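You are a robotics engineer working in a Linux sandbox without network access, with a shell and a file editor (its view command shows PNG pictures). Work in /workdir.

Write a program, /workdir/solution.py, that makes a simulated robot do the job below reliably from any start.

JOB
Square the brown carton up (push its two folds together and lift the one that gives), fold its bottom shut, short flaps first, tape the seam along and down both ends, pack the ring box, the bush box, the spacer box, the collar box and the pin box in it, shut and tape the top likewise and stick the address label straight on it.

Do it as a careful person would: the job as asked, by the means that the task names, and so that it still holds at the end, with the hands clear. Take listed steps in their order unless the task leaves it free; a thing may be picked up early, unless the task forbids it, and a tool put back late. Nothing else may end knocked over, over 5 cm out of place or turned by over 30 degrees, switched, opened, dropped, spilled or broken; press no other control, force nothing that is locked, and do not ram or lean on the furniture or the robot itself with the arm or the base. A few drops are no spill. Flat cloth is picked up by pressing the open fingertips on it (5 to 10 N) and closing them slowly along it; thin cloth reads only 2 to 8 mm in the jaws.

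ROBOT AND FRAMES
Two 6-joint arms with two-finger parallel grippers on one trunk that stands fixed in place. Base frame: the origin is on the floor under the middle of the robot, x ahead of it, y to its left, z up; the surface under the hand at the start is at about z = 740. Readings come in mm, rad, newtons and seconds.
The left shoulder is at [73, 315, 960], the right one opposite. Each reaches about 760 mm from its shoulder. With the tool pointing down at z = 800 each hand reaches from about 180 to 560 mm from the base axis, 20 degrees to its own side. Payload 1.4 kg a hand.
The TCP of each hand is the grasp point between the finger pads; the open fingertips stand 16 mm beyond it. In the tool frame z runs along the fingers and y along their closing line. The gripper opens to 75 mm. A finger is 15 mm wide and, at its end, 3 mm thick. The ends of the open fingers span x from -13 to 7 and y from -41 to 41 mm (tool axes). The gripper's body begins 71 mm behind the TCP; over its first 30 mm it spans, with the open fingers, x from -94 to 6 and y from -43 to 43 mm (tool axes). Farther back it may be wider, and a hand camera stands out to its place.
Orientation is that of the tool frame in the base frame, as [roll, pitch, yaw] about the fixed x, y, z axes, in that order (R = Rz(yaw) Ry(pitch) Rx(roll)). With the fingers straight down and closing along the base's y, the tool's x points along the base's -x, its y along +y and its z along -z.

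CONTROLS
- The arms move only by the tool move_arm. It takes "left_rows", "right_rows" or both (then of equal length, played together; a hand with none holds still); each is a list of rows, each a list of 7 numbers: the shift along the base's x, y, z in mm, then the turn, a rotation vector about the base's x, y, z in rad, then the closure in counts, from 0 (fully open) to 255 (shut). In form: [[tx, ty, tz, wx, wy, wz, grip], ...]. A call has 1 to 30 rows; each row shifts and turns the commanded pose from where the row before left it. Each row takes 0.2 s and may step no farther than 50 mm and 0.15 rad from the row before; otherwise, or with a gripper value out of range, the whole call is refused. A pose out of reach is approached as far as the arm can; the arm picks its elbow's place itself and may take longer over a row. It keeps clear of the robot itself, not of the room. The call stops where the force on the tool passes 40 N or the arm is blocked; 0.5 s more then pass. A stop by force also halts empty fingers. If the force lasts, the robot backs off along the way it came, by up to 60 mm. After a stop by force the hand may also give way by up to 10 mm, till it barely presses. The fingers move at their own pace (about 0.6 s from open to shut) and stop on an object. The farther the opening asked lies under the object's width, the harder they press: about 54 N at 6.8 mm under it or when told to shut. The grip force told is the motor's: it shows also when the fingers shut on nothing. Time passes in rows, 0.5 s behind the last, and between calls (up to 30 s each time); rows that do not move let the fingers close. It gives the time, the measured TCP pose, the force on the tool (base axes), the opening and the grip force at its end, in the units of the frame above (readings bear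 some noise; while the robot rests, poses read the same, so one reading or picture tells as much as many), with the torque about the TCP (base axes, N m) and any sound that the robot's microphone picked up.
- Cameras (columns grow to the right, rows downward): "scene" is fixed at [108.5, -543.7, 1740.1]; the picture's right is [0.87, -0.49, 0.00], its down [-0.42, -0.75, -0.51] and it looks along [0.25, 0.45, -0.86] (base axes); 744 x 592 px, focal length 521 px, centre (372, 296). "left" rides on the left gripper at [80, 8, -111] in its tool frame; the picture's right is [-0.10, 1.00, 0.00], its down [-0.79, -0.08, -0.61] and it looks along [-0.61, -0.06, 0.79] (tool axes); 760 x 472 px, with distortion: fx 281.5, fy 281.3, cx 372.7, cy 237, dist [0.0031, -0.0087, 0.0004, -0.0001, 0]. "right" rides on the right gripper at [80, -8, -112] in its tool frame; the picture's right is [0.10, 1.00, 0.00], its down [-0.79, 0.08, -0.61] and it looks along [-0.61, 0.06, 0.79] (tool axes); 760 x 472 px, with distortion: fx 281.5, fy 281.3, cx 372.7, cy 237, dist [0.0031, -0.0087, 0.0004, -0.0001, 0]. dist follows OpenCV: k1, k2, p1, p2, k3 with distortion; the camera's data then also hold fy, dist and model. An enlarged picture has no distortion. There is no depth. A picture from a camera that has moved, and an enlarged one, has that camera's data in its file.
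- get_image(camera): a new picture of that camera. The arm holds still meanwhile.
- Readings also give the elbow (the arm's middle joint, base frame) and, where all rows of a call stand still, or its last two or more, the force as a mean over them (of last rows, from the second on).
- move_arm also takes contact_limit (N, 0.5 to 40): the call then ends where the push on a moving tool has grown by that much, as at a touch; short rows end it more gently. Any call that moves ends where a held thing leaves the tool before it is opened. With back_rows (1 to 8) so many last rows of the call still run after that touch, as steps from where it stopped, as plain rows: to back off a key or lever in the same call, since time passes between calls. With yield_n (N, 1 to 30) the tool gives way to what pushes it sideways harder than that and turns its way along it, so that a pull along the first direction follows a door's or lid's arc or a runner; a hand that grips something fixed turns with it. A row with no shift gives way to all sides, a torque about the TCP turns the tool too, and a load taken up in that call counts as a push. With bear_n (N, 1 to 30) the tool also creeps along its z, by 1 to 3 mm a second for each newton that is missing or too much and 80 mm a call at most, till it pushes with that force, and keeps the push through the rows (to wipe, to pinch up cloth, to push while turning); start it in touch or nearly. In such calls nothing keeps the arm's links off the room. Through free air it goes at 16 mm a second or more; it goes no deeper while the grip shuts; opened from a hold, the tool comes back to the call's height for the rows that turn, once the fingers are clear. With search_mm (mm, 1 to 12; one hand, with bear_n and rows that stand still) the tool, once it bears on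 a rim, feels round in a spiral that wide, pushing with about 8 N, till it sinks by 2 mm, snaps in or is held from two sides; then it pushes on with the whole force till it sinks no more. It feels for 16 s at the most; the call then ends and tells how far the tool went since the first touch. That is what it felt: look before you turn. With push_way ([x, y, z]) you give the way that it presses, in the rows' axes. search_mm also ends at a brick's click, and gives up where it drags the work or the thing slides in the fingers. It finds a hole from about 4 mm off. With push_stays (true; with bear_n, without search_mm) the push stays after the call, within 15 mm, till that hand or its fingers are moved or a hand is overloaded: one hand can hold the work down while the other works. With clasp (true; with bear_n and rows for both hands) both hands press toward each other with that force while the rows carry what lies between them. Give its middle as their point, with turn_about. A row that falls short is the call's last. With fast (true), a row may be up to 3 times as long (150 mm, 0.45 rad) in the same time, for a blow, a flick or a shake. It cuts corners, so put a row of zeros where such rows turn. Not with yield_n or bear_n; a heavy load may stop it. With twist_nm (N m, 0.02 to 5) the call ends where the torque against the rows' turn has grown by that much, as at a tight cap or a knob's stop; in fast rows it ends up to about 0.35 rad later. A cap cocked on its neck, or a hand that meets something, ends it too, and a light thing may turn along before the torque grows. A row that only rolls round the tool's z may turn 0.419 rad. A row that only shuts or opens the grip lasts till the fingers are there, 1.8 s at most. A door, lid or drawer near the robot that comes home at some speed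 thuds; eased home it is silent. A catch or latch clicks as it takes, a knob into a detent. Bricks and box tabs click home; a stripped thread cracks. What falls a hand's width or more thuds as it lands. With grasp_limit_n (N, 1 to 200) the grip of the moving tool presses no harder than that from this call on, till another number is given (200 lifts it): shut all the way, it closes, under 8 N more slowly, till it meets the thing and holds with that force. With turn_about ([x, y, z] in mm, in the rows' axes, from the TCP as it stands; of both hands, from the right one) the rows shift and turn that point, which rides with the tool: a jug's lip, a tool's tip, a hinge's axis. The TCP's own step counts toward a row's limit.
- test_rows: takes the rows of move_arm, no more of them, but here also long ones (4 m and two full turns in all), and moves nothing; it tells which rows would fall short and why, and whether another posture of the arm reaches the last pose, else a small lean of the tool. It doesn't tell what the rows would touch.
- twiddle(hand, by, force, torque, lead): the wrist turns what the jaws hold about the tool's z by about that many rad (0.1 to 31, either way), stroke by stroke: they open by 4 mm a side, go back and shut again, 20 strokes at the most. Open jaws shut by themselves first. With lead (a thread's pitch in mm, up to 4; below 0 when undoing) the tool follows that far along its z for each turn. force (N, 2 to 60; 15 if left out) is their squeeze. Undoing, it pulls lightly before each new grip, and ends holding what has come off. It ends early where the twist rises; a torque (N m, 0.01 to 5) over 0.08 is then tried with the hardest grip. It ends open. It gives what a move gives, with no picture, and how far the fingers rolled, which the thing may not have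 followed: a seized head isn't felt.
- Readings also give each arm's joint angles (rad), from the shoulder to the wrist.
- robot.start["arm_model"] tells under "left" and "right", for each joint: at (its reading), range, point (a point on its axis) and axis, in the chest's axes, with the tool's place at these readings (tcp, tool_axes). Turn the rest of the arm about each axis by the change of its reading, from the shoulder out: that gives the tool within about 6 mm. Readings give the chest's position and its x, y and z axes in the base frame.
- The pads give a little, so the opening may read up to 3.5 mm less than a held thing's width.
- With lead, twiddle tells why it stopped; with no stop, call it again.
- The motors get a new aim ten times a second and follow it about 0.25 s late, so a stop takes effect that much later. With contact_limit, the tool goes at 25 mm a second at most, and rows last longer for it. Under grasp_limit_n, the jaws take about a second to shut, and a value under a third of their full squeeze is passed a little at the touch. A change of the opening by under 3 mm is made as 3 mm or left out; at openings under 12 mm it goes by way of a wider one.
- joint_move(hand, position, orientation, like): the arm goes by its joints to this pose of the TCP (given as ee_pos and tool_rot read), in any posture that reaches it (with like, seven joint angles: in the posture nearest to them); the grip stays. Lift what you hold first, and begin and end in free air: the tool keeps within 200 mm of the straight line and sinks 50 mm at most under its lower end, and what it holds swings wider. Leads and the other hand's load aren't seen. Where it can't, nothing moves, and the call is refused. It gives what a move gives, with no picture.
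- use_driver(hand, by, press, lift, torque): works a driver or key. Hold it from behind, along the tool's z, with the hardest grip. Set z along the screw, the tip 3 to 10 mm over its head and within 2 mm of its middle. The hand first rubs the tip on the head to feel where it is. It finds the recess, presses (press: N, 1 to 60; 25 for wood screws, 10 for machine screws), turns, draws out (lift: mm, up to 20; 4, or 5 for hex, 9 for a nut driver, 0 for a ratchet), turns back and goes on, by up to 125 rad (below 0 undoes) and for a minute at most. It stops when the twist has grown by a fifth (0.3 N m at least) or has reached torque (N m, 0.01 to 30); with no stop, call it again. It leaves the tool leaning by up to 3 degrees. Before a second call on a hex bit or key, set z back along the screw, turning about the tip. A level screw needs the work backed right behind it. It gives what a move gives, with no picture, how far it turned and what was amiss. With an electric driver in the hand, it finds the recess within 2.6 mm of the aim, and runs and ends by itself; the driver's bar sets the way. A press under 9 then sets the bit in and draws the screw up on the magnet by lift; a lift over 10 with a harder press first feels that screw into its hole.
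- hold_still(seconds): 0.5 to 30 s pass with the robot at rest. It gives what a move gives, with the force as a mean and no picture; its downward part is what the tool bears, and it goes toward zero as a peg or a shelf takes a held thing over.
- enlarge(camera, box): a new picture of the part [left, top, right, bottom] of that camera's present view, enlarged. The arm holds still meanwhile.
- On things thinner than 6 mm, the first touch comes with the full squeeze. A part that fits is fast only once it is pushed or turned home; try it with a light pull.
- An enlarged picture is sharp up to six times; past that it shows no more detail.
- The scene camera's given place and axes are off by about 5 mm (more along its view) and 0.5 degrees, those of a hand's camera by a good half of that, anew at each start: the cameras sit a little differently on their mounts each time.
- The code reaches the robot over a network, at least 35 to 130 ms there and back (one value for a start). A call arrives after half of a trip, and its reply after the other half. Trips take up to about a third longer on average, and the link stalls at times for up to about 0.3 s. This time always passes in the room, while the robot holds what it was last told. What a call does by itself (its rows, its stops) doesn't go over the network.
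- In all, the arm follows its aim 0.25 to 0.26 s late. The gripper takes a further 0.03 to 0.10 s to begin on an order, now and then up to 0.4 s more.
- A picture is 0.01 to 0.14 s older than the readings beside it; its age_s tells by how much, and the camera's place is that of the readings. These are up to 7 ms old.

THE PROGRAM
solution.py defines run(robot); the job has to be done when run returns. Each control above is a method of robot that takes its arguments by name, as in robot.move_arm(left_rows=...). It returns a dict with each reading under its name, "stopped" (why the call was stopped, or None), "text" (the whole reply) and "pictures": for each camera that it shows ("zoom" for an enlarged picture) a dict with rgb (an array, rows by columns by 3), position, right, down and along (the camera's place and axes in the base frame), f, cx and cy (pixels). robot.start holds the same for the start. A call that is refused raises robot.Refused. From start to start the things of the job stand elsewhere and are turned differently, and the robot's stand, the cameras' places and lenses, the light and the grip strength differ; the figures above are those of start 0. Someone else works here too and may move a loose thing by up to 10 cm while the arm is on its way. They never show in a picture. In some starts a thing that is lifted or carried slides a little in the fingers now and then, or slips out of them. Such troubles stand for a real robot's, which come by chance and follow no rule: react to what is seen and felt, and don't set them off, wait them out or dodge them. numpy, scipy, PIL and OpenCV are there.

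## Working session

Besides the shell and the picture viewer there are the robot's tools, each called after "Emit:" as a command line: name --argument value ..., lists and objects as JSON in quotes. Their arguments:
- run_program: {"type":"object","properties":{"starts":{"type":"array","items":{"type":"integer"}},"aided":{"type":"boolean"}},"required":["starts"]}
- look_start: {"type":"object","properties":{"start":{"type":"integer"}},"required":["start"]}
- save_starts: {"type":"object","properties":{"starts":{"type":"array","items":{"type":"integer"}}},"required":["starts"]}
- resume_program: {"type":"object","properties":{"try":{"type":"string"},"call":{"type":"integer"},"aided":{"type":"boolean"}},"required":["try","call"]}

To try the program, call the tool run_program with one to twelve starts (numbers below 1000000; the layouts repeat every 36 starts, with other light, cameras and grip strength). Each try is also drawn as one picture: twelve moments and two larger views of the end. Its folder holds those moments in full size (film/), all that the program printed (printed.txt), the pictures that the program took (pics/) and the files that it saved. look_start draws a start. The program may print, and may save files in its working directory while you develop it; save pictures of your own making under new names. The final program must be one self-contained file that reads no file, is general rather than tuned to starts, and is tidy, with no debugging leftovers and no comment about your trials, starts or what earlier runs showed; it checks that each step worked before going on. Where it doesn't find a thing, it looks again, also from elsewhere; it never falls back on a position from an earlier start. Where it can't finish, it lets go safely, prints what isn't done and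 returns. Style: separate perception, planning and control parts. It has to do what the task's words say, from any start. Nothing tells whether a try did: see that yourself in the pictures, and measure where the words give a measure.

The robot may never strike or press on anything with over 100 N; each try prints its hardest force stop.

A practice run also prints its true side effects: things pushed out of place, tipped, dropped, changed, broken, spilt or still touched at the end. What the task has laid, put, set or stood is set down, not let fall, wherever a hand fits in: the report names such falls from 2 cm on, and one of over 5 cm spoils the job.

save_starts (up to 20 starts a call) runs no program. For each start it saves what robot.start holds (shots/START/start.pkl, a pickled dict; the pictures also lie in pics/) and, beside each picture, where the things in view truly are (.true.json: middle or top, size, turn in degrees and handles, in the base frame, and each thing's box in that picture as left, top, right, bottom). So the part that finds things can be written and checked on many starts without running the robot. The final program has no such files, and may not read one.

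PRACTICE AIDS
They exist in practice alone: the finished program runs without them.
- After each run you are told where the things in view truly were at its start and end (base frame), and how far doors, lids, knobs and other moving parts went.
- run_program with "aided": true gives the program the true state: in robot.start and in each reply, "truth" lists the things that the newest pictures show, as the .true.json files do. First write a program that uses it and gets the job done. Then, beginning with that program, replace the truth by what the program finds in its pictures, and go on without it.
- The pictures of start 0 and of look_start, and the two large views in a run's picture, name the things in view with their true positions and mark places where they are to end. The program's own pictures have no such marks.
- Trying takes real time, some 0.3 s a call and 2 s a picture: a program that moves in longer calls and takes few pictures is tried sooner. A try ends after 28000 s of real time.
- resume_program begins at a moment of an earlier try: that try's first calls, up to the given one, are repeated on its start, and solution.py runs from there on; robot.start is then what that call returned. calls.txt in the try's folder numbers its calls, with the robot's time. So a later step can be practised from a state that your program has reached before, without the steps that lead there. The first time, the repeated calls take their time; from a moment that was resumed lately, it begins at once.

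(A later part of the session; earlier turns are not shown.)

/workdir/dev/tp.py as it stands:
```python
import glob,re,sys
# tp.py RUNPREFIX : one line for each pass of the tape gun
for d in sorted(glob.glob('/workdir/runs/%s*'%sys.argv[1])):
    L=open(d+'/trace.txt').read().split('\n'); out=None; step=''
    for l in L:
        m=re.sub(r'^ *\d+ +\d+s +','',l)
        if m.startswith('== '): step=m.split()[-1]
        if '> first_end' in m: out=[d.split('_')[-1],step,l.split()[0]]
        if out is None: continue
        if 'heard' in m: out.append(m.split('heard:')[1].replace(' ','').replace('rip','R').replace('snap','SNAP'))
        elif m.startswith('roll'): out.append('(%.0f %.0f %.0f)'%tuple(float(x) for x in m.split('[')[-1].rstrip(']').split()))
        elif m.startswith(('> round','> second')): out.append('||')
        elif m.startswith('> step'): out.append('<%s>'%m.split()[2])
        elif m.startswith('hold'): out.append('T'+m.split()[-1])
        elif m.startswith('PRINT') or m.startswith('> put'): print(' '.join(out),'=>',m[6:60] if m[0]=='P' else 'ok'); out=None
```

View /workdir/runs/099_start137/film.png

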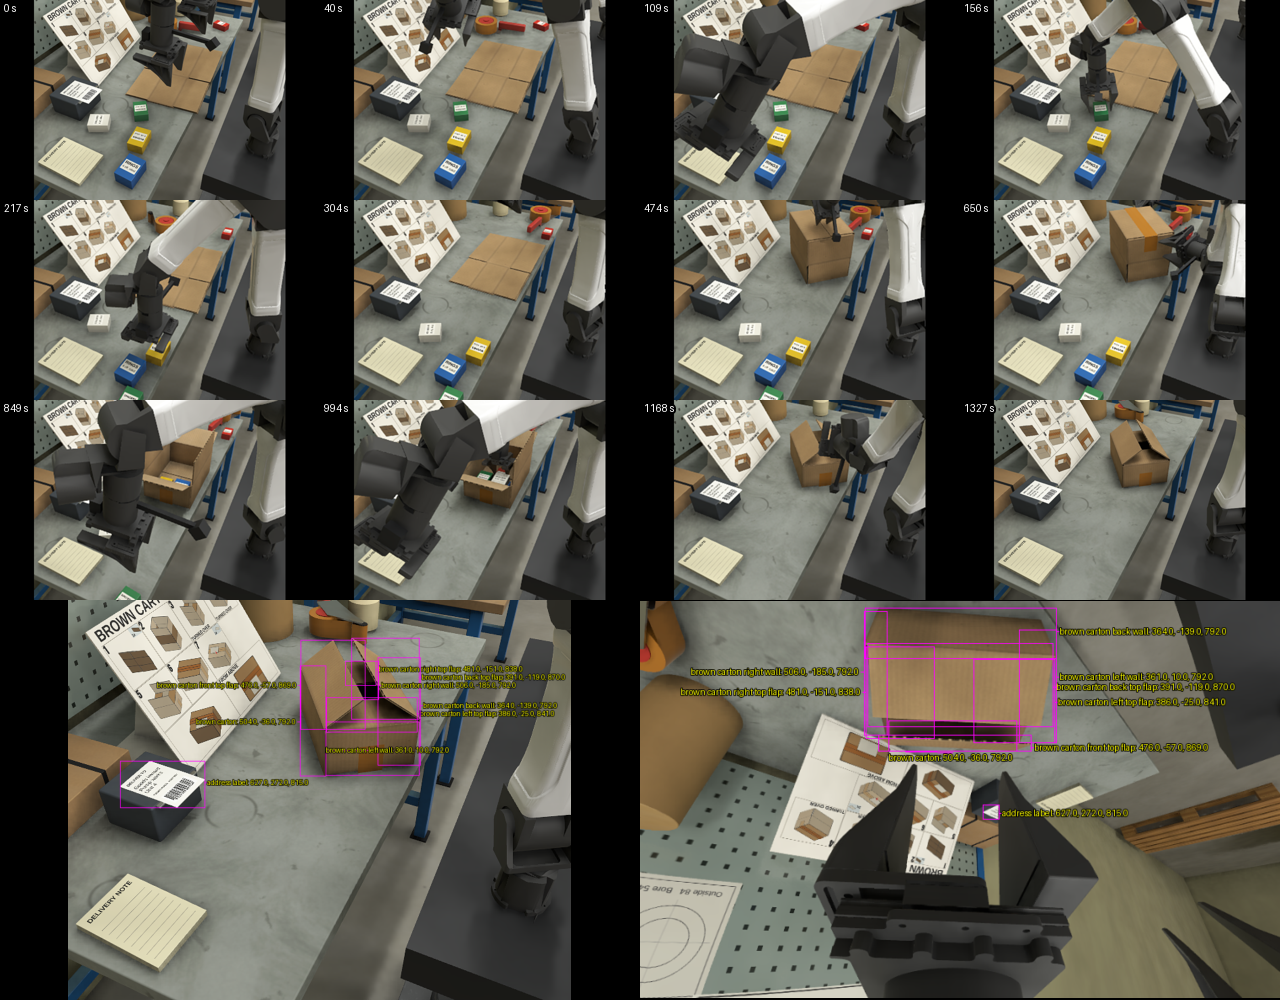

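View /workdir/view/a.png

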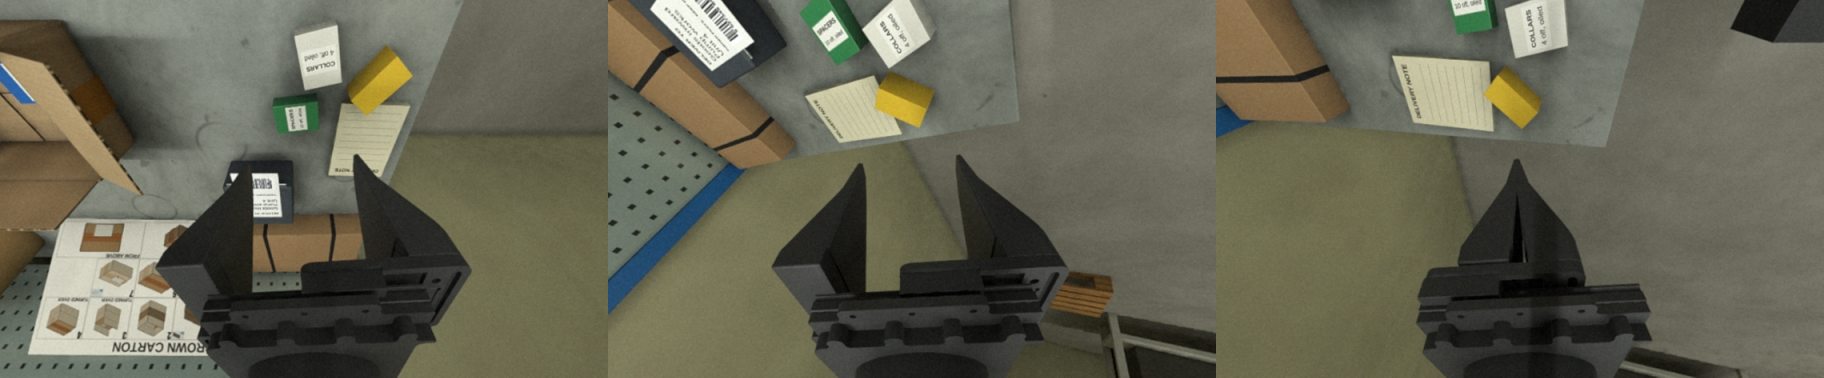

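```bash
cd /workdir; for f in runs/0[6-9]*/trace.txt; do grep -B3 '!! stopped.*left the tool' $f | grep -v 'heard' | tail -n +1 | awk -v f=$f '{printf "%s |%s\n", substr(f,6,14), substr($0,1,75)}'; done | grep -v gap | head -50; python3 dev/tp.py 099 | grep -v '=> ok' | cut -c1-420; grep -c . /dev/null; grep -h 'hold \[' runs/099_start1{00,19}/trace.txt | cut -c1-60
```

```text
067_start1/tra | 355   602s       # b[33.8 -0.4 -1.5] l[-63.7 116.9  -1.5] r[ -43.  -125.8 
067_start1/tra | 356   604s    roll (-50, 12, -10) (0.5, -6.5) [-111.9   -5.8   12.3]
067_start1/tra | 357   604s       # b[34.7 -0.9 -1.5] l[-62.3 117.3  -1.5] r[ -41.6 -125.4 
067_start1/tra | 358   606s   !! stopped stopped in row 7 (left hand): the held thing left 
067_start1/tra |--
067_start1/tra | 463   768s       # b[36.1 -4.5 -1.1] l[-59.4 114.9  -2.3] bb=33 fb=4 lb=92
067_start1/tra | 464   771s    roll (-50, 12, -10) (0.5, -6.5) [-126.4   -7.4    8.3]
067_start1/tra | 465   771s       # b[36.1 -4.5 -1.1] l[-59.4 114.9  -2.3] bb=33 fb=4 lb=92
067_start1/tra | 466   774s   !! stopped stopped in row 7 (left hand): the held thing left 
082_start1/tra | 625  1144s > first_end
082_start1/tra | 627  1147s   !! stopped stopped in row 5 (right hand): the held thing left
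092_start16/tr | 117   198s red tape gun [ 325.6 -305.6  769. ] -7 err [-3.6  0.6  0. ] -0.
092_start16/tr | 122   208s   !! stopped stopped in row 5 (right hand): the held thing left
092_start2/tra | 157   246s red tape gun [ 446.  -468.4  769. ] -10 err [-3.5  1.9  0. ] -0
092_start2/tra | 164   257s   !! stopped stopped in row 5 (right hand): the held thing left
092_start30/tr |  73   122s   !! stopped stopped in row 3 (right hand): the held thing left
092_start9/tra |  93   159s   !! stopped stopped in row 6 (right hand): the held thing left
093_start19/tr | 107   164s spacer box [501.5 278.8 755. ] 37 err [-2.3 -2.2  0. ] 2.4 tilt
093_start19/tr | 115   179s   !! stopped stopped in row 5 (left hand): the held thing left 
093_start9/tra |  75   104s   !! stopped stopped in row 4 (left hand): the held thing left 
093_start9/tra |--
093_start9/tra | 585  1197s > hold_flaps
093_start9/tra | 599  1230s red tape gun [ 305.5 -419.5  769. ] -111 err [-3.6  4.   0. ] 0
093_start9/tra | 606  1246s   !! stopped stopped in row 5 (right hand): the held thing left
094_start63/tr | 424   777s == 7 pack the bush box
094_start63/tr | 429   789s bush box [269.1 547.9 757. ] -180 err [ 2.4 -1.5  0. ] 0.1 tilt
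094_start63/tr | 436   799s   !! stopped stopped in row 5 (left hand): the held thing left 
094_start63/tr |--
094_start63/tr | 827  1506s > set_flaps
094_start63/tr | 843  1542s red tape gun [ 307.7 -340.3  769. ] -80
094_start63/tr | 848  1552s   !! stopped stopped in row 5 (right hand): the held thing left
097_start103/t |  75   124s   !! stopped stopped in row 4 (left hand): the held thing left 
097_start103/t |  75   124s PRINT make room: stopped in row 4 (left hand): the held thing l
097_start103/t |  75   124s > recover
097_start103/t |  76   125s   !! stopped stopped (left hand): the held thing left the tool;
097_start97/tr | 521   935s == 10 pack the pin box
097_start97/tr | 526   951s pin box [ 520.3 -424.8  754. ] 89 err [0.9 1.2 0. ] -0.9 tilt 0
097_start97/tr | 531   959s   !! stopped stopped in row 5 (right hand): the held thing left
099_start137/t | 104   178s bush box [394.4 325.2 757. ] 93 err [ 4.2 -1.9  0. ] -0.1 tilt 
099_start137/t | 112   189s   !! stopped stopped in row 5 (left hand): the held thing left 
099_start137/t |--
099_start137/t | 460   822s == 8 pack the spacer box
099_start137/t | 465   833s spacer box [327.7 511.6 755. ] -91 err [ 5.2 -2.3  0. ] -0.3 ti
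099_start137/t | 472   843s   !! stopped stopped in row 5 (left hand): the held thing left 
099_start137/t |--
099_start137/t | 651  1159s > first_end
099_start137/t | 654  1171s   !! stopped stopped in row 11 (right hand): the held thing lef
099_start144/t | 432   807s   !! stopped stopped in row 6 (left hand): the held thing left 
start100 bottom 290 => tape the bottom: the tape gun has shifted in the finge
start100 bottom 329 T91 (-132 0 -54) R (-135 -2 -55) (-133 -2 -56) R (-133 1 -19) (-138 1 -14) || (-107 -2 20) R (-105 -2 8) (-106 -2 8) (-106 -1 6) R (-49 -6 8) SNAP (100 -4 8) || (147 0 -19) (142 -2 -20) (130 1 -17) (129 3 -18) R (128 4 -19) R (127 6 -55) (139 4 -58) SNAP (203 -1 55) => tape the bottom: the tape snapped on the way
start100 bottom 418 T90 (-135 1 -60) (-134 0 -60) (-134 0 -59) R (-130 0 -20) (-136 3 -18) || (-108 0 14) SNAP,R (-106 -2 8) (-105 -2 7) (-106 -1 6) R,R (-46 -5 7) SNAP (-196 1 30) => tape the bottom: the tape does not take
start119 bottom 266 => tape the bottom: the tape gun has shifted in the finge
start119 top 633 => tape the top: the tape gun has shifted in the fingers
start119 top 673 => tape the top: the tape gun has shifted in the fingers
start134 top 698 T90 (-133 0 -56) R (-135 -2 -56) (-133 -2 -56) R (-133 2 -20) (-136 1 -13) || (-109 -4 21) R (-105 1 3) R (-105 0 3) (-105 1 3) R,R (-45 -5 6) R,R,R (103 -5 8) || SNAP,R (147 1 -17) (141 -1 -19) (130 1 -17) (135 0 -18) R (135 0 -18) R,SNAP,R (132 -1 -51) (143 0 -55) SNAP (205 -1 58) => tape the top: the tape snapped on the way
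start137 top 651 thud => tape the top: stopped in row 11 (right hand): the held
start92 bottom 325 T91 (-134 1 -52) R (-136 -1 -53) (-133 -1 -53) R (-132 -1 -14) (-136 3 -13) || (-105 -1 20) R (-105 0 7) (-107 -0 6) (-107 -0 6) R,R (-48 -3 7) R,R (100 -3 10) || SNAP,R (146 1 -16) (139 -0 -17) (133 1 -15) R (135 1 -15) (130 1 -15) R (129 3 -46) (138 3 -54) SNAP (202 0 59) => tape the bottom: the tape snapped on the way
0
 334   616s hold [52 0 0] 0 true tilt 91
 423   788s hold [52 0 0] 0 true tilt 90
 492   915s hold [52 0 0] 0 true tilt 90
 838  1532s hold [52 0 0] 0 true tilt 91
 318   592s hold [52 0 0] 0 true tilt 90
 717  1344s hold [52 0 0] 0 true tilt 90
```

```bash
cd /workdir; wc -l src/*.py; ls runs | tail -12
```

```text
   210 src/10_geom.py
   257 src/15_shapes.py
   182 src/20_views.py
   230 src/22_fitting.py
   177 src/24_things.py
   137 src/26_carton.py
    30 src/28_world.py
   143 src/30_plan.py
   297 src/32_carton_plan.py
   241 src/34_table_plan.py
   267 src/40_ctrl.py
   119 src/50_moves.py
   175 src/55_eyes.py
   485 src/60_skills.py
   390 src/70_job.py
  3340 total
098_start29
098_start32
098_start34
098_start35
099_start100
099_start103
099_start105
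099_start119
099_start134
099_start137
099_start144
099_start92
```

```bash
cd /workdir; cat src/60_skills.py
```

```text
# =============================================================================
# Control: the hands' skills
# =============================================================================

class Skill:
    def __init__(self, mover):
        self.mover, self.rig, self.world = mover, mover.rig, mover.world


class Porter(Skill):
    """Picks up and sets down the boxes and the tape gun."""

    def hover(self, grasp, pose):
        self.rig.jaws(**{grasp.hand: grasp.gap})
        self.mover.travel(**{grasp.hand: (pose @ grasp.hold).backed(HOVER)})

    def holds(self, grasp):
        return abs(self.rig[grasp.hand].opening - grasp.width + 1.5) < 5

    def pick(self, grasp, pose, solids, weight, middle):
        """Lift the thing at pose, which is made of the solids and has its weight at middle."""
        hand, tool, arm = grasp.hand, pose @ grasp.hold, self.rig[grasp.hand]
        self.mover.travel(**{hand: tool.backed(HOVER)})
        self.mover.move(80, **{hand: tool.backed(solids[0].corners[:, 2].max() - tool.p[2] + 23)})
        self.rig.settle(hand)
        self.mover.move(50, **{hand: tool})
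        blocked = norm(arm.pose.p - tool.p) > 11
        if not blocked:
            self.rig.settle(hand, within=2.5, tries=1)
            self.rig.jaws(3, **{hand: 0})
        if blocked or not self.holds(grasp):
            self.rig.jaws(2, **{hand: grasp.gap})
            self.mover.move(80, **{hand: tool.backed(HOVER)})
            raise Trouble('the hand met something' if blocked else 'the grasp missed')
        arm.carried, arm.load = seen_from(tool, solids), (weight, tool.local(middle))
        self.mover.move(80, **{hand: [tool.shifted(0, 0, 20), tool.shifted(0, 0, 30).backed(30)]})

    def draw(self, touch, pose, goal):
        """Press the fingertips on the box at pose and draw it over the table to the goal."""
        hand, start, end = touch.hand, pose @ touch.hold, goal @ touch.hold
        self.mover.move(80, **{hand: start.backed(18)})
        self.rig.settle(hand)
        self.mover.move(40, **{hand: start.backed(4)})
        self.mover.move(30, push={hand: pressing(-7 * UP)}, rest=1, **{hand: start})
        self.mover.move(60, push={hand: pressing(3 * unit(end.p - start.p) - 7 * UP)}, **{hand: end})
        self.mover.move(60, **{hand: [end.shifted(0, 0, 10), end.backed(HOVER)]})

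    def lower(self, hand, tool, leeway=math.inf):
        """Ease what the hand holds onto its support. False if it comes to rest too high; it is then borne again."""
        arm, load = self.rig[hand], self.rig[hand].load
        self.rig.settle(hand)
        self.mover.move(45, **{hand: tool.shifted(0, 0, -1)})
        arm.load = None
        self.mover.move(**{hand: tool})
        if arm.pose.p[2] > tool.p[2] + leeway:
            arm.load = load
        return not arm.load

    def release(self, hand, gap):
        self.rig[hand].carried, self.rig[hand].load = [], None
        self.rig.jaws(2, **{hand: gap})

    def put(self, grasp, pose, leeway=math.inf):
        """Set the thing down on the table at pose. False if something lies there."""
        hand, tool = grasp.hand, pose @ grasp.hold
        self.mover.travel(**{hand: tool.shifted(0, 0, 50)})
        self.mover.move(80, **{hand: tool.shifted(0, 0, 14)})
        if not self.lower(hand, tool, leeway):
            self.mover.move(80, **{hand: tool.shifted(0, 0, 60)})
            return False
        self.release(hand, grasp.width + 12)
        self.mover.move(90, **{hand: tool.backed(HOVER)})
        return True

    def pack(self, grasp, way, nudges):
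        """Take the box along its way into the carton, nudged aside if it catches, and leave it there; the hand ends above."""
        hand, line = grasp.hand, [frame @ grasp.hold for frame in way]
        self.mover.travel(**{hand: line[0]})
        self.mover.move(**{hand: line[1:3]})
        self.rig.settle(hand)
        for nudge in nudges:
            over, down = (pose.shifted(nudge) for pose in line[4:])
            self.mover.move(80, **{hand: [line[3], over]})
            seated = self.lower(hand, down, 12)
            if not self.holds(grasp):
                break
            if seated:
                self.release(hand, grasp.width + 7)
                return self.mover.move(80, **{hand: [over, line[3], line[2]]})
            self.mover.move(80, **{hand: over})
        self.mover.move(80, **{hand: [over] + line[3::-1]})
        raise Trouble('the box does not go into its place')


class Squarer(Skill):
    """Opens the flat carton: the left fingertips stop one fold while the right ones lift the other."""

    STOP, PLAY, OVERBENT = LENGTH / 2 + 1, 14.0, 138.0

    def __init__(self, mover):
        super().__init__(mover)
        self.flat, self.gap = flat_frame(self.world.carton), 16.0

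    def hover(self):
        self.rig.jaws(left=0, right=0)
        self.mover.travel(**{hand: drag_pose(hand, self.flat, 50) for hand in SIDE})

    def drag(self, path):
        push = {hand: pressing(-5 * UP) for hand in SIDE}
        self.hover()
        self.mover.move(50, **{hand: drag_pose(hand, self.flat, 14) for hand in SIDE})
        self.mover.move(40, push=push, rest=1, **{hand: drag_pose(hand, self.flat, 9) for hand in SIDE})
        routes = {hand: [drag_pose(hand, frame, 9) for frame in path] for hand in SIDE}
        self.mover.move(80, push={hand: pressing(2.2 * unit(route[-1].p - route[-3].p) - 5 * UP) for hand, route in routes.items()}, **routes)
        self.flat, self.world.carton = path[-1], raised(path[-1], FLAT)
        self.mover.move(60, **{hand: drag_pose(hand, self.flat, 50) for hand in SIDE})

    def straddle(self, angle, y=0.0, z=-1.0):
        return straddle_pose(self.flat, angle, self.gap, y, z)

    def squeeze(self, angles, force, lift, speed=40, rest=0, stop=STOP, y=0.0):
        """Push the folds together while the right one goes through the angles."""
        push = {'left': pressing(self.flat.R @ vec(0, -force, -2.5 - max(lift, 0))), 'right': pressing(self.flat.R @ vec(0, force, lift))}
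        self.mover.move(speed, push=push, rest=rest, left=stop_pose(self.flat, stop), right=[self.straddle(angle, y) for angle in angles])

    def take_hold(self, angle):
        """Set the left fingertips down short of their fold, and push the carton up to them by the other fold."""
        self.gap, off = (16.0, -7) if angle < 30 else (30.0, -3)
        stop = self.STOP + self.PLAY
        self.rig.jaws(left=0, right=self.gap)
        self.mover.travel(left=stop_pose(self.flat, stop, 30), right=self.straddle(angle, off, 5).backed(30))
        self.mover.move(50, left=stop_pose(self.flat, stop, 4), right=self.straddle(angle, off, 6))
        self.rig.settle(*SIDE)
        self.squeeze([angle], 0, -2, 30, 1, stop, off)
        self.squeeze([angle], 0, -1.5, 35, 0, stop, self.PLAY + (14 if angle < 30 else 0))
        felt = self.flat.local(self.rig['left'].pose.at(0, 3, 16))[1]
        self.flat = self.flat.shifted(self.flat.R[:, 1] * (felt - self.STOP))

    def crack(self, angle):
        """Push the folds together and lift the one that gives."""
        self.squeeze([angle], 8, -2, 30, 2)
        self.squeeze([max(angle, 9)], 12, 1)
        for force in (17, 23):
            self.squeeze([max(angle, 10)], force, force / 12, rest=2)
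        self.squeeze([max(angle, 12)], 7, 0.6, rest=1)
        self.squeeze(np.linspace(max(angle, 20), 40, 3), 5.5, 0, 60)

    def overbend(self, angle, seconds):
        """Fold the carton past square and hold it there, so that it springs back to square."""
        self.gap = 26.0
        self.rig['right'].grip = closure(self.gap)
        if angle < 85:
            self.squeeze(np.linspace(angle + 5, 90, 7), 5, -1, 70)
        self.squeeze(np.linspace(95, 108, 3), 4.5, -3, 50)
        angles = np.linspace(110, self.OVERBENT, 8)
        self.mover.move(40, push={'right': pressing(self.flat.R @ vec(0, 2, -7))}, right=[self.straddle(angle) for angle in angles],
                        left=[stop_pose(self.flat, 98 + 78 * math.tan(rad(angle - 90)), 3) for angle in angles])
        self.rig.call('hold_still', seconds=max(0.5, seconds))
        self.mover.move(60, left=stop_pose(self.flat, 210, 30), right=[self.straddle(angle, -2, 2) for angle in np.linspace(130, 100, 5)])
        self.mover.move(60, right=[self.straddle(90, -10, 20), self.straddle(85, -40, 45)])

    def open(self, angle, seconds):
        self.take_hold(angle)
        if angle < 30:
            self.crack(angle)
        self.world.carton = raised(self.flat, 90)
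        self.overbend(max(angle, 40), seconds)


class Folder(Skill):
    """Bends the upper flaps with shut fingertips."""

    def __init__(self, mover):
        super().__init__(mover)
        self.rim, self.angles = self.world.carton.rim, self.world.carton.upper

    def flap_push(self, hand, kind, force, first):
        """A push square to a flap that grows to force as the flap turns from its first angle."""
        way, hinge = {short_pose: (vec(0, 1, 0), vec(0, LENGTH / 2, 0)), spread_pose: (vec(0, -1, 0), vec(0, LENGTH / 2, 0)),
                      long_pose: (vec(1, 0, 0), vec(WIDTH / 2, 0, 0))}[kind]
        way, hinge = SIDE[hand] * way, SIDE[hand] * hinge
        turns, shares = ((0, 18, 90), (0, 0.5, 1)) if kind is long_pose else ((0, 60), (0, 1))

        def push(pose):
            tip = self.rim.local(pose.at(TIP)) - hinge
            angle = wrap(deg(math.atan2(-tip @ way, tip[2])) - 50) + 50
            return wrench(pose, -force * np.interp(angle - first, turns, shares) * self.rim.R @ (cos(angle) * way + sin(angle) * UP), TIP)

        return push

    def turn(self, kind, force, spans, rest=0, first=0.0, **options):
        """Take the hands' flaps of one kind through their spans of angles."""
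        self.mover.move(70, push={hand: self.flap_push(hand, kind, force, first) for hand in spans}, rest=rest,
                        **{hand: [kind(hand, self.rim, angle, **options.get(hand, {})) for angle in np.linspace(*span, 10)]
                           for hand, span in spans.items()})

    def bent(self, **angles):
        self.world.carton = self.world.carton.bent(**angles)

    def reach_shorts(self, hands):
        self.rig.jaws(**dict.fromkeys(hands, 0))
        self.mover.travel(**{hand: short_entry(hand, self.rim, self.angles[hand]) for hand in hands})
        self.mover.move(60, **{hand: short_pose(hand, self.rim, self.angles[hand], 7) for hand in hands})
        self.rig.settle(*hands)

    def crease_shorts(self, hands):
        """Fold short flaps far into the empty carton, so that they stay down."""
        self.reach_shorts(hands)
        self.turn(short_pose, 5, {hand: (self.angles[hand], 175) for hand in hands})
        self.bent(**dict.fromkeys(hands, 100))
        self.mover.move(80, **{hand: short_exit(hand, self.rim) for hand in hands})

    def shut_long(self, hand):
        """Press the hand's long flap shut and keep it so."""
        start = min(40, self.angles[LONG_FLAP[hand]])
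        self.mover.travel(**{hand: long_pose(hand, self.rim, start, 20)})
        self.rig.settle(hand)
        self.turn(long_pose, 8, {hand: (start, 95)}, rest=2, first=start - 2)
        self.bent(**{LONG_FLAP[hand]: 90})

    def crease_longs(self):
        """Press the long flaps shut in turn, so that they stay half shut. One hand backs the carton while the other pushes."""
        self.rig.jaws(left=0, right=0)
        for hand, other in OTHER.items():
            flap = LONG_FLAP[hand]
            if self.angles[flap] < HALF_SHUT:
                self.mover.travel(**{hand: long_pose(hand, self.rim, self.angles[flap], 20), other: backing_pose(other, self.rim, 26)})
                self.rig.settle(other)
                self.mover.move(40, **{other: backing_pose(other, self.rim, 3)})
                self.shut_long(hand)
                self.bent(**{flap: 48})
                self.mover.move(80, **{hand: long_exit(hand, self.rim), other: backing_pose(other, self.rim, 26)})

    def spread(self, hands):
        """Bend short flaps outward, out of the way of the packing."""
        starts = {hand: -self.angles[hand] for hand in hands}
        self.rig.jaws(**dict.fromkeys(hands, 0))
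        self.mover.travel(**{hand: spread_pose(hand, self.rim, angle, 35, 115) for hand, angle in starts.items()})
        self.mover.move(60, **{hand: spread_pose(hand, self.rim, angle, 30, 72) for hand, angle in starts.items()})
        self.rig.settle(*hands)
        self.turn(spread_pose, 3.5, {hand: (angle, 130) for hand, angle in starts.items()})
        self.bent(**dict.fromkeys(hands, -66))
        self.mover.move(80, **{hand: [spread_pose(hand, self.rim, angle) for angle in np.linspace(130, 50, 6)]
                               + [spread_pose(hand, self.rim, 45, 10, 100)] for hand in hands})

    def shut_over_goods(self):
        """Fold the right short flap to stay, and hold the left one down until a long flap lies over it."""
        spans = {hand: (self.angles[hand], 97) for hand in SIDE}
        self.reach_shorts(SIDE)
        self.turn(short_pose, 3, spans, first=min(self.angles[hand] for hand in SIDE) - 5, left={'aside': 32})
        self.turn(short_pose, 5.5, {'left': (97, 100), 'right': (97, 175)}, left={'aside': 32})
        self.bent(left=97, right=100)
        self.mover.move(80, right=short_exit('right', self.rim))
        self.rim = beside_goods(self.rim)
        self.shut_long('right')
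        held = self.rig['left'].aim
        self.mover.move(80, left=[held.shifted(self.rim.R @ vec(0, y, z)) for y, z in ((15, 14), (110, 45))])
        self.shut_long('left')
        self.bent(near=48, far=48)
        self.mover.move(80, **{hand: long_exit(hand, self.rim) for hand in SIDE})


Prop = namedtuple('Prop', 'pose down back')     # the left hand's pose, its press from above and its share of the roller's push


class Taper(Skill):
    """Runs the tape gun up the right end, along the seam and down the left end, while the left hand holds the carton.

    The tape is heard to rip as it comes off the roll, and to snap where the strip ends."""

    def __init__(self, eyes, taping, aside):
        super().__init__(eyes.mover)
        self.eyes, self.seam, self.taping = eyes, self.world.carton.seam, taping
        self.grasp, self.prop = TAPE_GRASP.shifted(0, 0, aside), None

    @property
    def roller(self):
        return self.seam.local((self.rig['right'].pose @ self.grasp.inverse()).at(ROLLER))

    def hand(self, u, z, lean):
        return gun_over(self.seam, u, z, lean) @ self.grasp

    def roll(self, *places, push=(0, 0), speed=35, rest=0):
        """Move the roller through places (u, z, lean), pushing along u and z.

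        The left hand's press is eased as far as it takes for the robot to let the arms come so close."""
        routes = {'right': [self.hand(*place) for place in places]}
        pushes = {'right': pressing(self.seam.R @ vec(push[0], 0, push[1]), self.grasp.local(ROLLER))}
        while self.prop:
            routes['left'], pushes['left'] = self.prop.pose, pressing(self.seam.R @ vec(-self.prop.back * push[0], 0, -self.prop.down))
            if self.prop.down < 3 or self.rig.allows(speed, push=pushes, rest=rest, **routes):
                break
            self.prop = self.prop._replace(down=0.85 * self.prop.down)
            if self.rig['left'].torque.any():
                self.mover.move(push={'left': pressing(-self.prop.down * UP)}, left=self.prop.pose)
        self.mover.move(speed, push=pushes, rest=rest, **routes)

    def step_aside(self, distance, place):
        """Move the roller across the seam, to a place off the card."""
        self.grasp = self.grasp.shifted(0, 0, distance)
        self.roll(place, speed=60)
        self.rig.settle('right')

    def anchor(self, axis, expected):
        """Shift the seam's frame to where the roller feels the carton."""
        self.seam = self.seam.shifted(self.seam.R[:, axis] * (self.roller[axis] - expected))

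    def press_on(self, place, way, force=ROLLER_PUSH):
        """Press the roller on by degrees, so that it finds the carton gently."""
        for share in (0.35, 0.65, 1.0):
            self.roll(place, push=share * force * vec(*way), rest=1)
            if way[0] and share < 1:
                self.anchor(0, place[0])

    def let_go(self, *line):
        self.prop = None
        self.mover.move(70, left=line)

    def give_up(self, let_go):
        """Take the gun off, then the left hand."""
        self.roll((-200, 35, START_LEAN), speed=60)
        let_go()
        raise Trouble('the tape does not take')

    def first_end(self):
        carton = self.world.carton
        clasp, _ = best_clasp('left', carton, [carton.pose], self.world.solids('carton'))
        away, close, on = (carton.pose @ off_wall('left', clasp, distance) for distance in (28, 7, 0))
        self.rig.jaws(left=CLASP_GAP)
        self.mover.travel(right=self.hand(*WAY_ON[0]), left=away)
        self.eyes.check_gun_hold()
        self.mover.move(70, right=self.hand(-155, -TAB, START_LEAN), left=close)
        self.rig.settle(*SIDE)
        self.prop = Prop(on, 0, 0.9)
        for shift in (-8, 16, -8):
            self.press_on((-WALL, -TAB, START_LEAN), (1, 0), 1.1 * ROLLER_PUSH)
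            self.rig.listen()
            self.roll((-WALL + 3, -12, START_LEAN), push=(1.1 * ROLLER_PUSH, 0))
            self.anchor(0, -WALL)
            self.roll((-WALL - 3, -12, START_LEAN))
            if 'rip' in self.rig.listen().split('snap')[-1]:
                return self.let_go(away)
            self.roll((-WALL - 12, -18, START_LEAN), speed=60)
            self.step_aside(shift, (-WALL - 12, -TAB, START_LEAN))
        self.give_up(lambda: self.let_go(away))

    def hold_flaps(self):
        self.rig.jaws(left=72)
        self.mover.travel(left=roof_pose(self.seam, 10, 95))
        self.mover.move(80, left=roof_pose(self.seam, 0, 68))
        self.rig.settle('left')
        for z, force, gap in ((27, 5, 72), (6, 9, 60), (1, 12, 36)):
            self.rig['left'].grip = closure(gap)
            self.mover.move(50, push={'left': pressing(-force * UP)}, rest=1, left=roof_pose(self.seam, 0, z))
        self.prop = Prop(self.rig['left'].aim, 12, 0)

    def let_flaps_go(self):
        self.let_go(roof_pose(self.seam, 0, 40), roof_pose(self.seam, 10, 95))

    def set_flaps(self):
        """Hold the long flaps shut for a while, so that they spring back less."""
        self.mover.stand_aside('right')
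        self.hold_flaps()
        self.rig.call('hold_still', seconds=4.0)
        self.let_flaps_go()

    def round_corner(self):
        over = (-107, 20, START_LEAN)
        self.world.carton = self.world.carton.bent(**SHUT_FLAPS)
        self.roll((-WALL, 18, START_LEAN), over, speed=50)
        self.rig.settle('right')
        for shift in (-6, 12, -6):
            self.press_on((-108, SEAM_AIM, -12), (0, -1))
            if 'rip' in self.rig.heard:
                break
            self.roll(over, speed=60)
            self.step_aside(shift, over)
        self.anchor(2, SEAM_AIM + 2)
        self.roll((-40, SEAM_AIM, -10), push=(0.5, -1.1 * ROLLER_PUSH))
        heard = self.rig.listen()
        if 'snap' in heard or 'rip' not in heard:
            self.give_up(self.let_flaps_go)

    def along_seam(self):
        self.let_go(roof_pose(self.seam, 6, 12), roof_pose(self.seam, 40, 45))
        self.rig['left'].grip = closure(10)
        self.mover.stand_aside('left')
        self.roll((0, SEAM_AIM, 0), (60, SEAM_AIM, 15), (100, SEAM_AIM, 27), push=(0.5, -1.1 * ROLLER_PUSH), speed=45)
        if abs(self.roller[2] - ROLLER_RADIUS) < 12:
            self.anchor(2, ROLLER_RADIUS)

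    def second_end(self):
        lean = self.taping.lean
        self.roll((104, 17, 28), (120, 17, 34), WAY_ON[-1], end_run(self.taping)[0], speed=45)
        self.rig.settle('right')
        pose, _ = best_prop(self.seam, self.taping, [self.rig[hand].fault[:6] for hand in SIDE])
        self.mover.travel(left=pose.shifted(0, 0, 25))
        self.prop = Prop(pose, self.taping.press, 0.35)
        self.roll((138, -14, lean), rest=1)
        self.press_on((WALL, -14, lean), (-1, 0))
        heard = self.rig.listen()
        self.roll((WALL, -TAB, lean), push=(-ROLLER_PUSH, 0))
        self.roll((WALL + 6, -TAB, lean))
        self.let_go(pose.shifted(0, 0, 30))
        self.mover.stand_aside('left')
        self.roll(*WAY_OFF, speed=80)
        if 'snap' in heard:
            raise Trouble('the tape snapped on the way')

    def tape(self):
        """The world keeps the long flaps as half shut until the tape has been seen to hold them."""
        loose = self.world.carton
        try:
            self.first_end()
            self.hold_flaps()
            self.round_corner()
            self.along_seam()
            self.second_end()
        finally:
            self.world.carton = loose


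class Labeller(Skill):
    """Takes the label with the left hand and presses it on with the right one."""

    def __init__(self, mover):
        super().__init__(mover)
        self.pinch = best_pinch(self.world.label, self.world.solids('feeder'))
        self.target = label_frame(self.world.carton)

    def left(self, x, z, pitch=28):
        return pinch_pose(self.target, x, z, self.pinch._replace(pitch=pitch))

    def peel(self):
        line = peeling_line(self.world.label, self.pinch)
        self.rig.jaws(left=PINCH_GAP)
        self.mover.travel(left=line[0])
        self.rig.settle('left')
        self.mover.move(40, left=line[1])
        self.rig.settle('left')
        self.rig.jaws(3, left=0)
        self.mover.move(50, left=line[2:])
        level = pinch_pose(ORIGIN, PINCH_AT, 0, self.pinch._replace(pitch=0))
        self.rig['left'].carried = seen_from(level, [block(ORIGIN, (-57, -38, -25), (50, 38, 5))])

    def bring(self):
        self.rig.jaws(right=0)
        self.mover.travel(left=self.left(PINCH_AT, 85, 20), right=dab_pose(self.target, 70, 50))
        self.rig.settle('left')

    def dab(self, x, force=6):
        self.mover.move(50, right=dab_pose(self.target, x, 14))
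        self.rig.settle('right')
        self.mover.move(30, push={'right': pressing(-force * UP)}, rest=2, right=dab_pose(self.target, x, 0))

    def lift_dab(self, x, z=14):
        self.mover.move(40, right=dab_pose(self.target, x, z))

    def press_down(self):
        self.rig.jaws(right=0)
        self.mover.travel(right=dab_pose(self.target, 40, 50))
        for x in (40, 0, -40):
            self.dab(x)
            self.lift_dab(x, 20)
        self.lift_dab(-40, 50)

    def stick(self):
        self.mover.move(40, left=self.left(PINCH_AT, 45, 20))
        self.rig.settle('left', within=1.0)
        self.mover.move(30, left=[self.left(PINCH_AT, 15, 20), self.left(PINCH_AT, 8)])
        self.rig.settle('left')
        self.lift_dab(55, 40)
        self.dab(42, 5)
        self.lift_dab(42)
        self.dab(5)
        self.rig['left'].carried = []
        self.rig.jaws(2, left=9)
        self.mover.move(30, left=[self.left(-57, 10), self.left(-72, 12), self.left(-100, 20)])
        self.mover.move(left=self.left(-130, 75))
        self.lift_dab(5)
        self.lift_dab(-38, 25)
        self.dab(-38)
        self.lift_dab(-38, 50)
```

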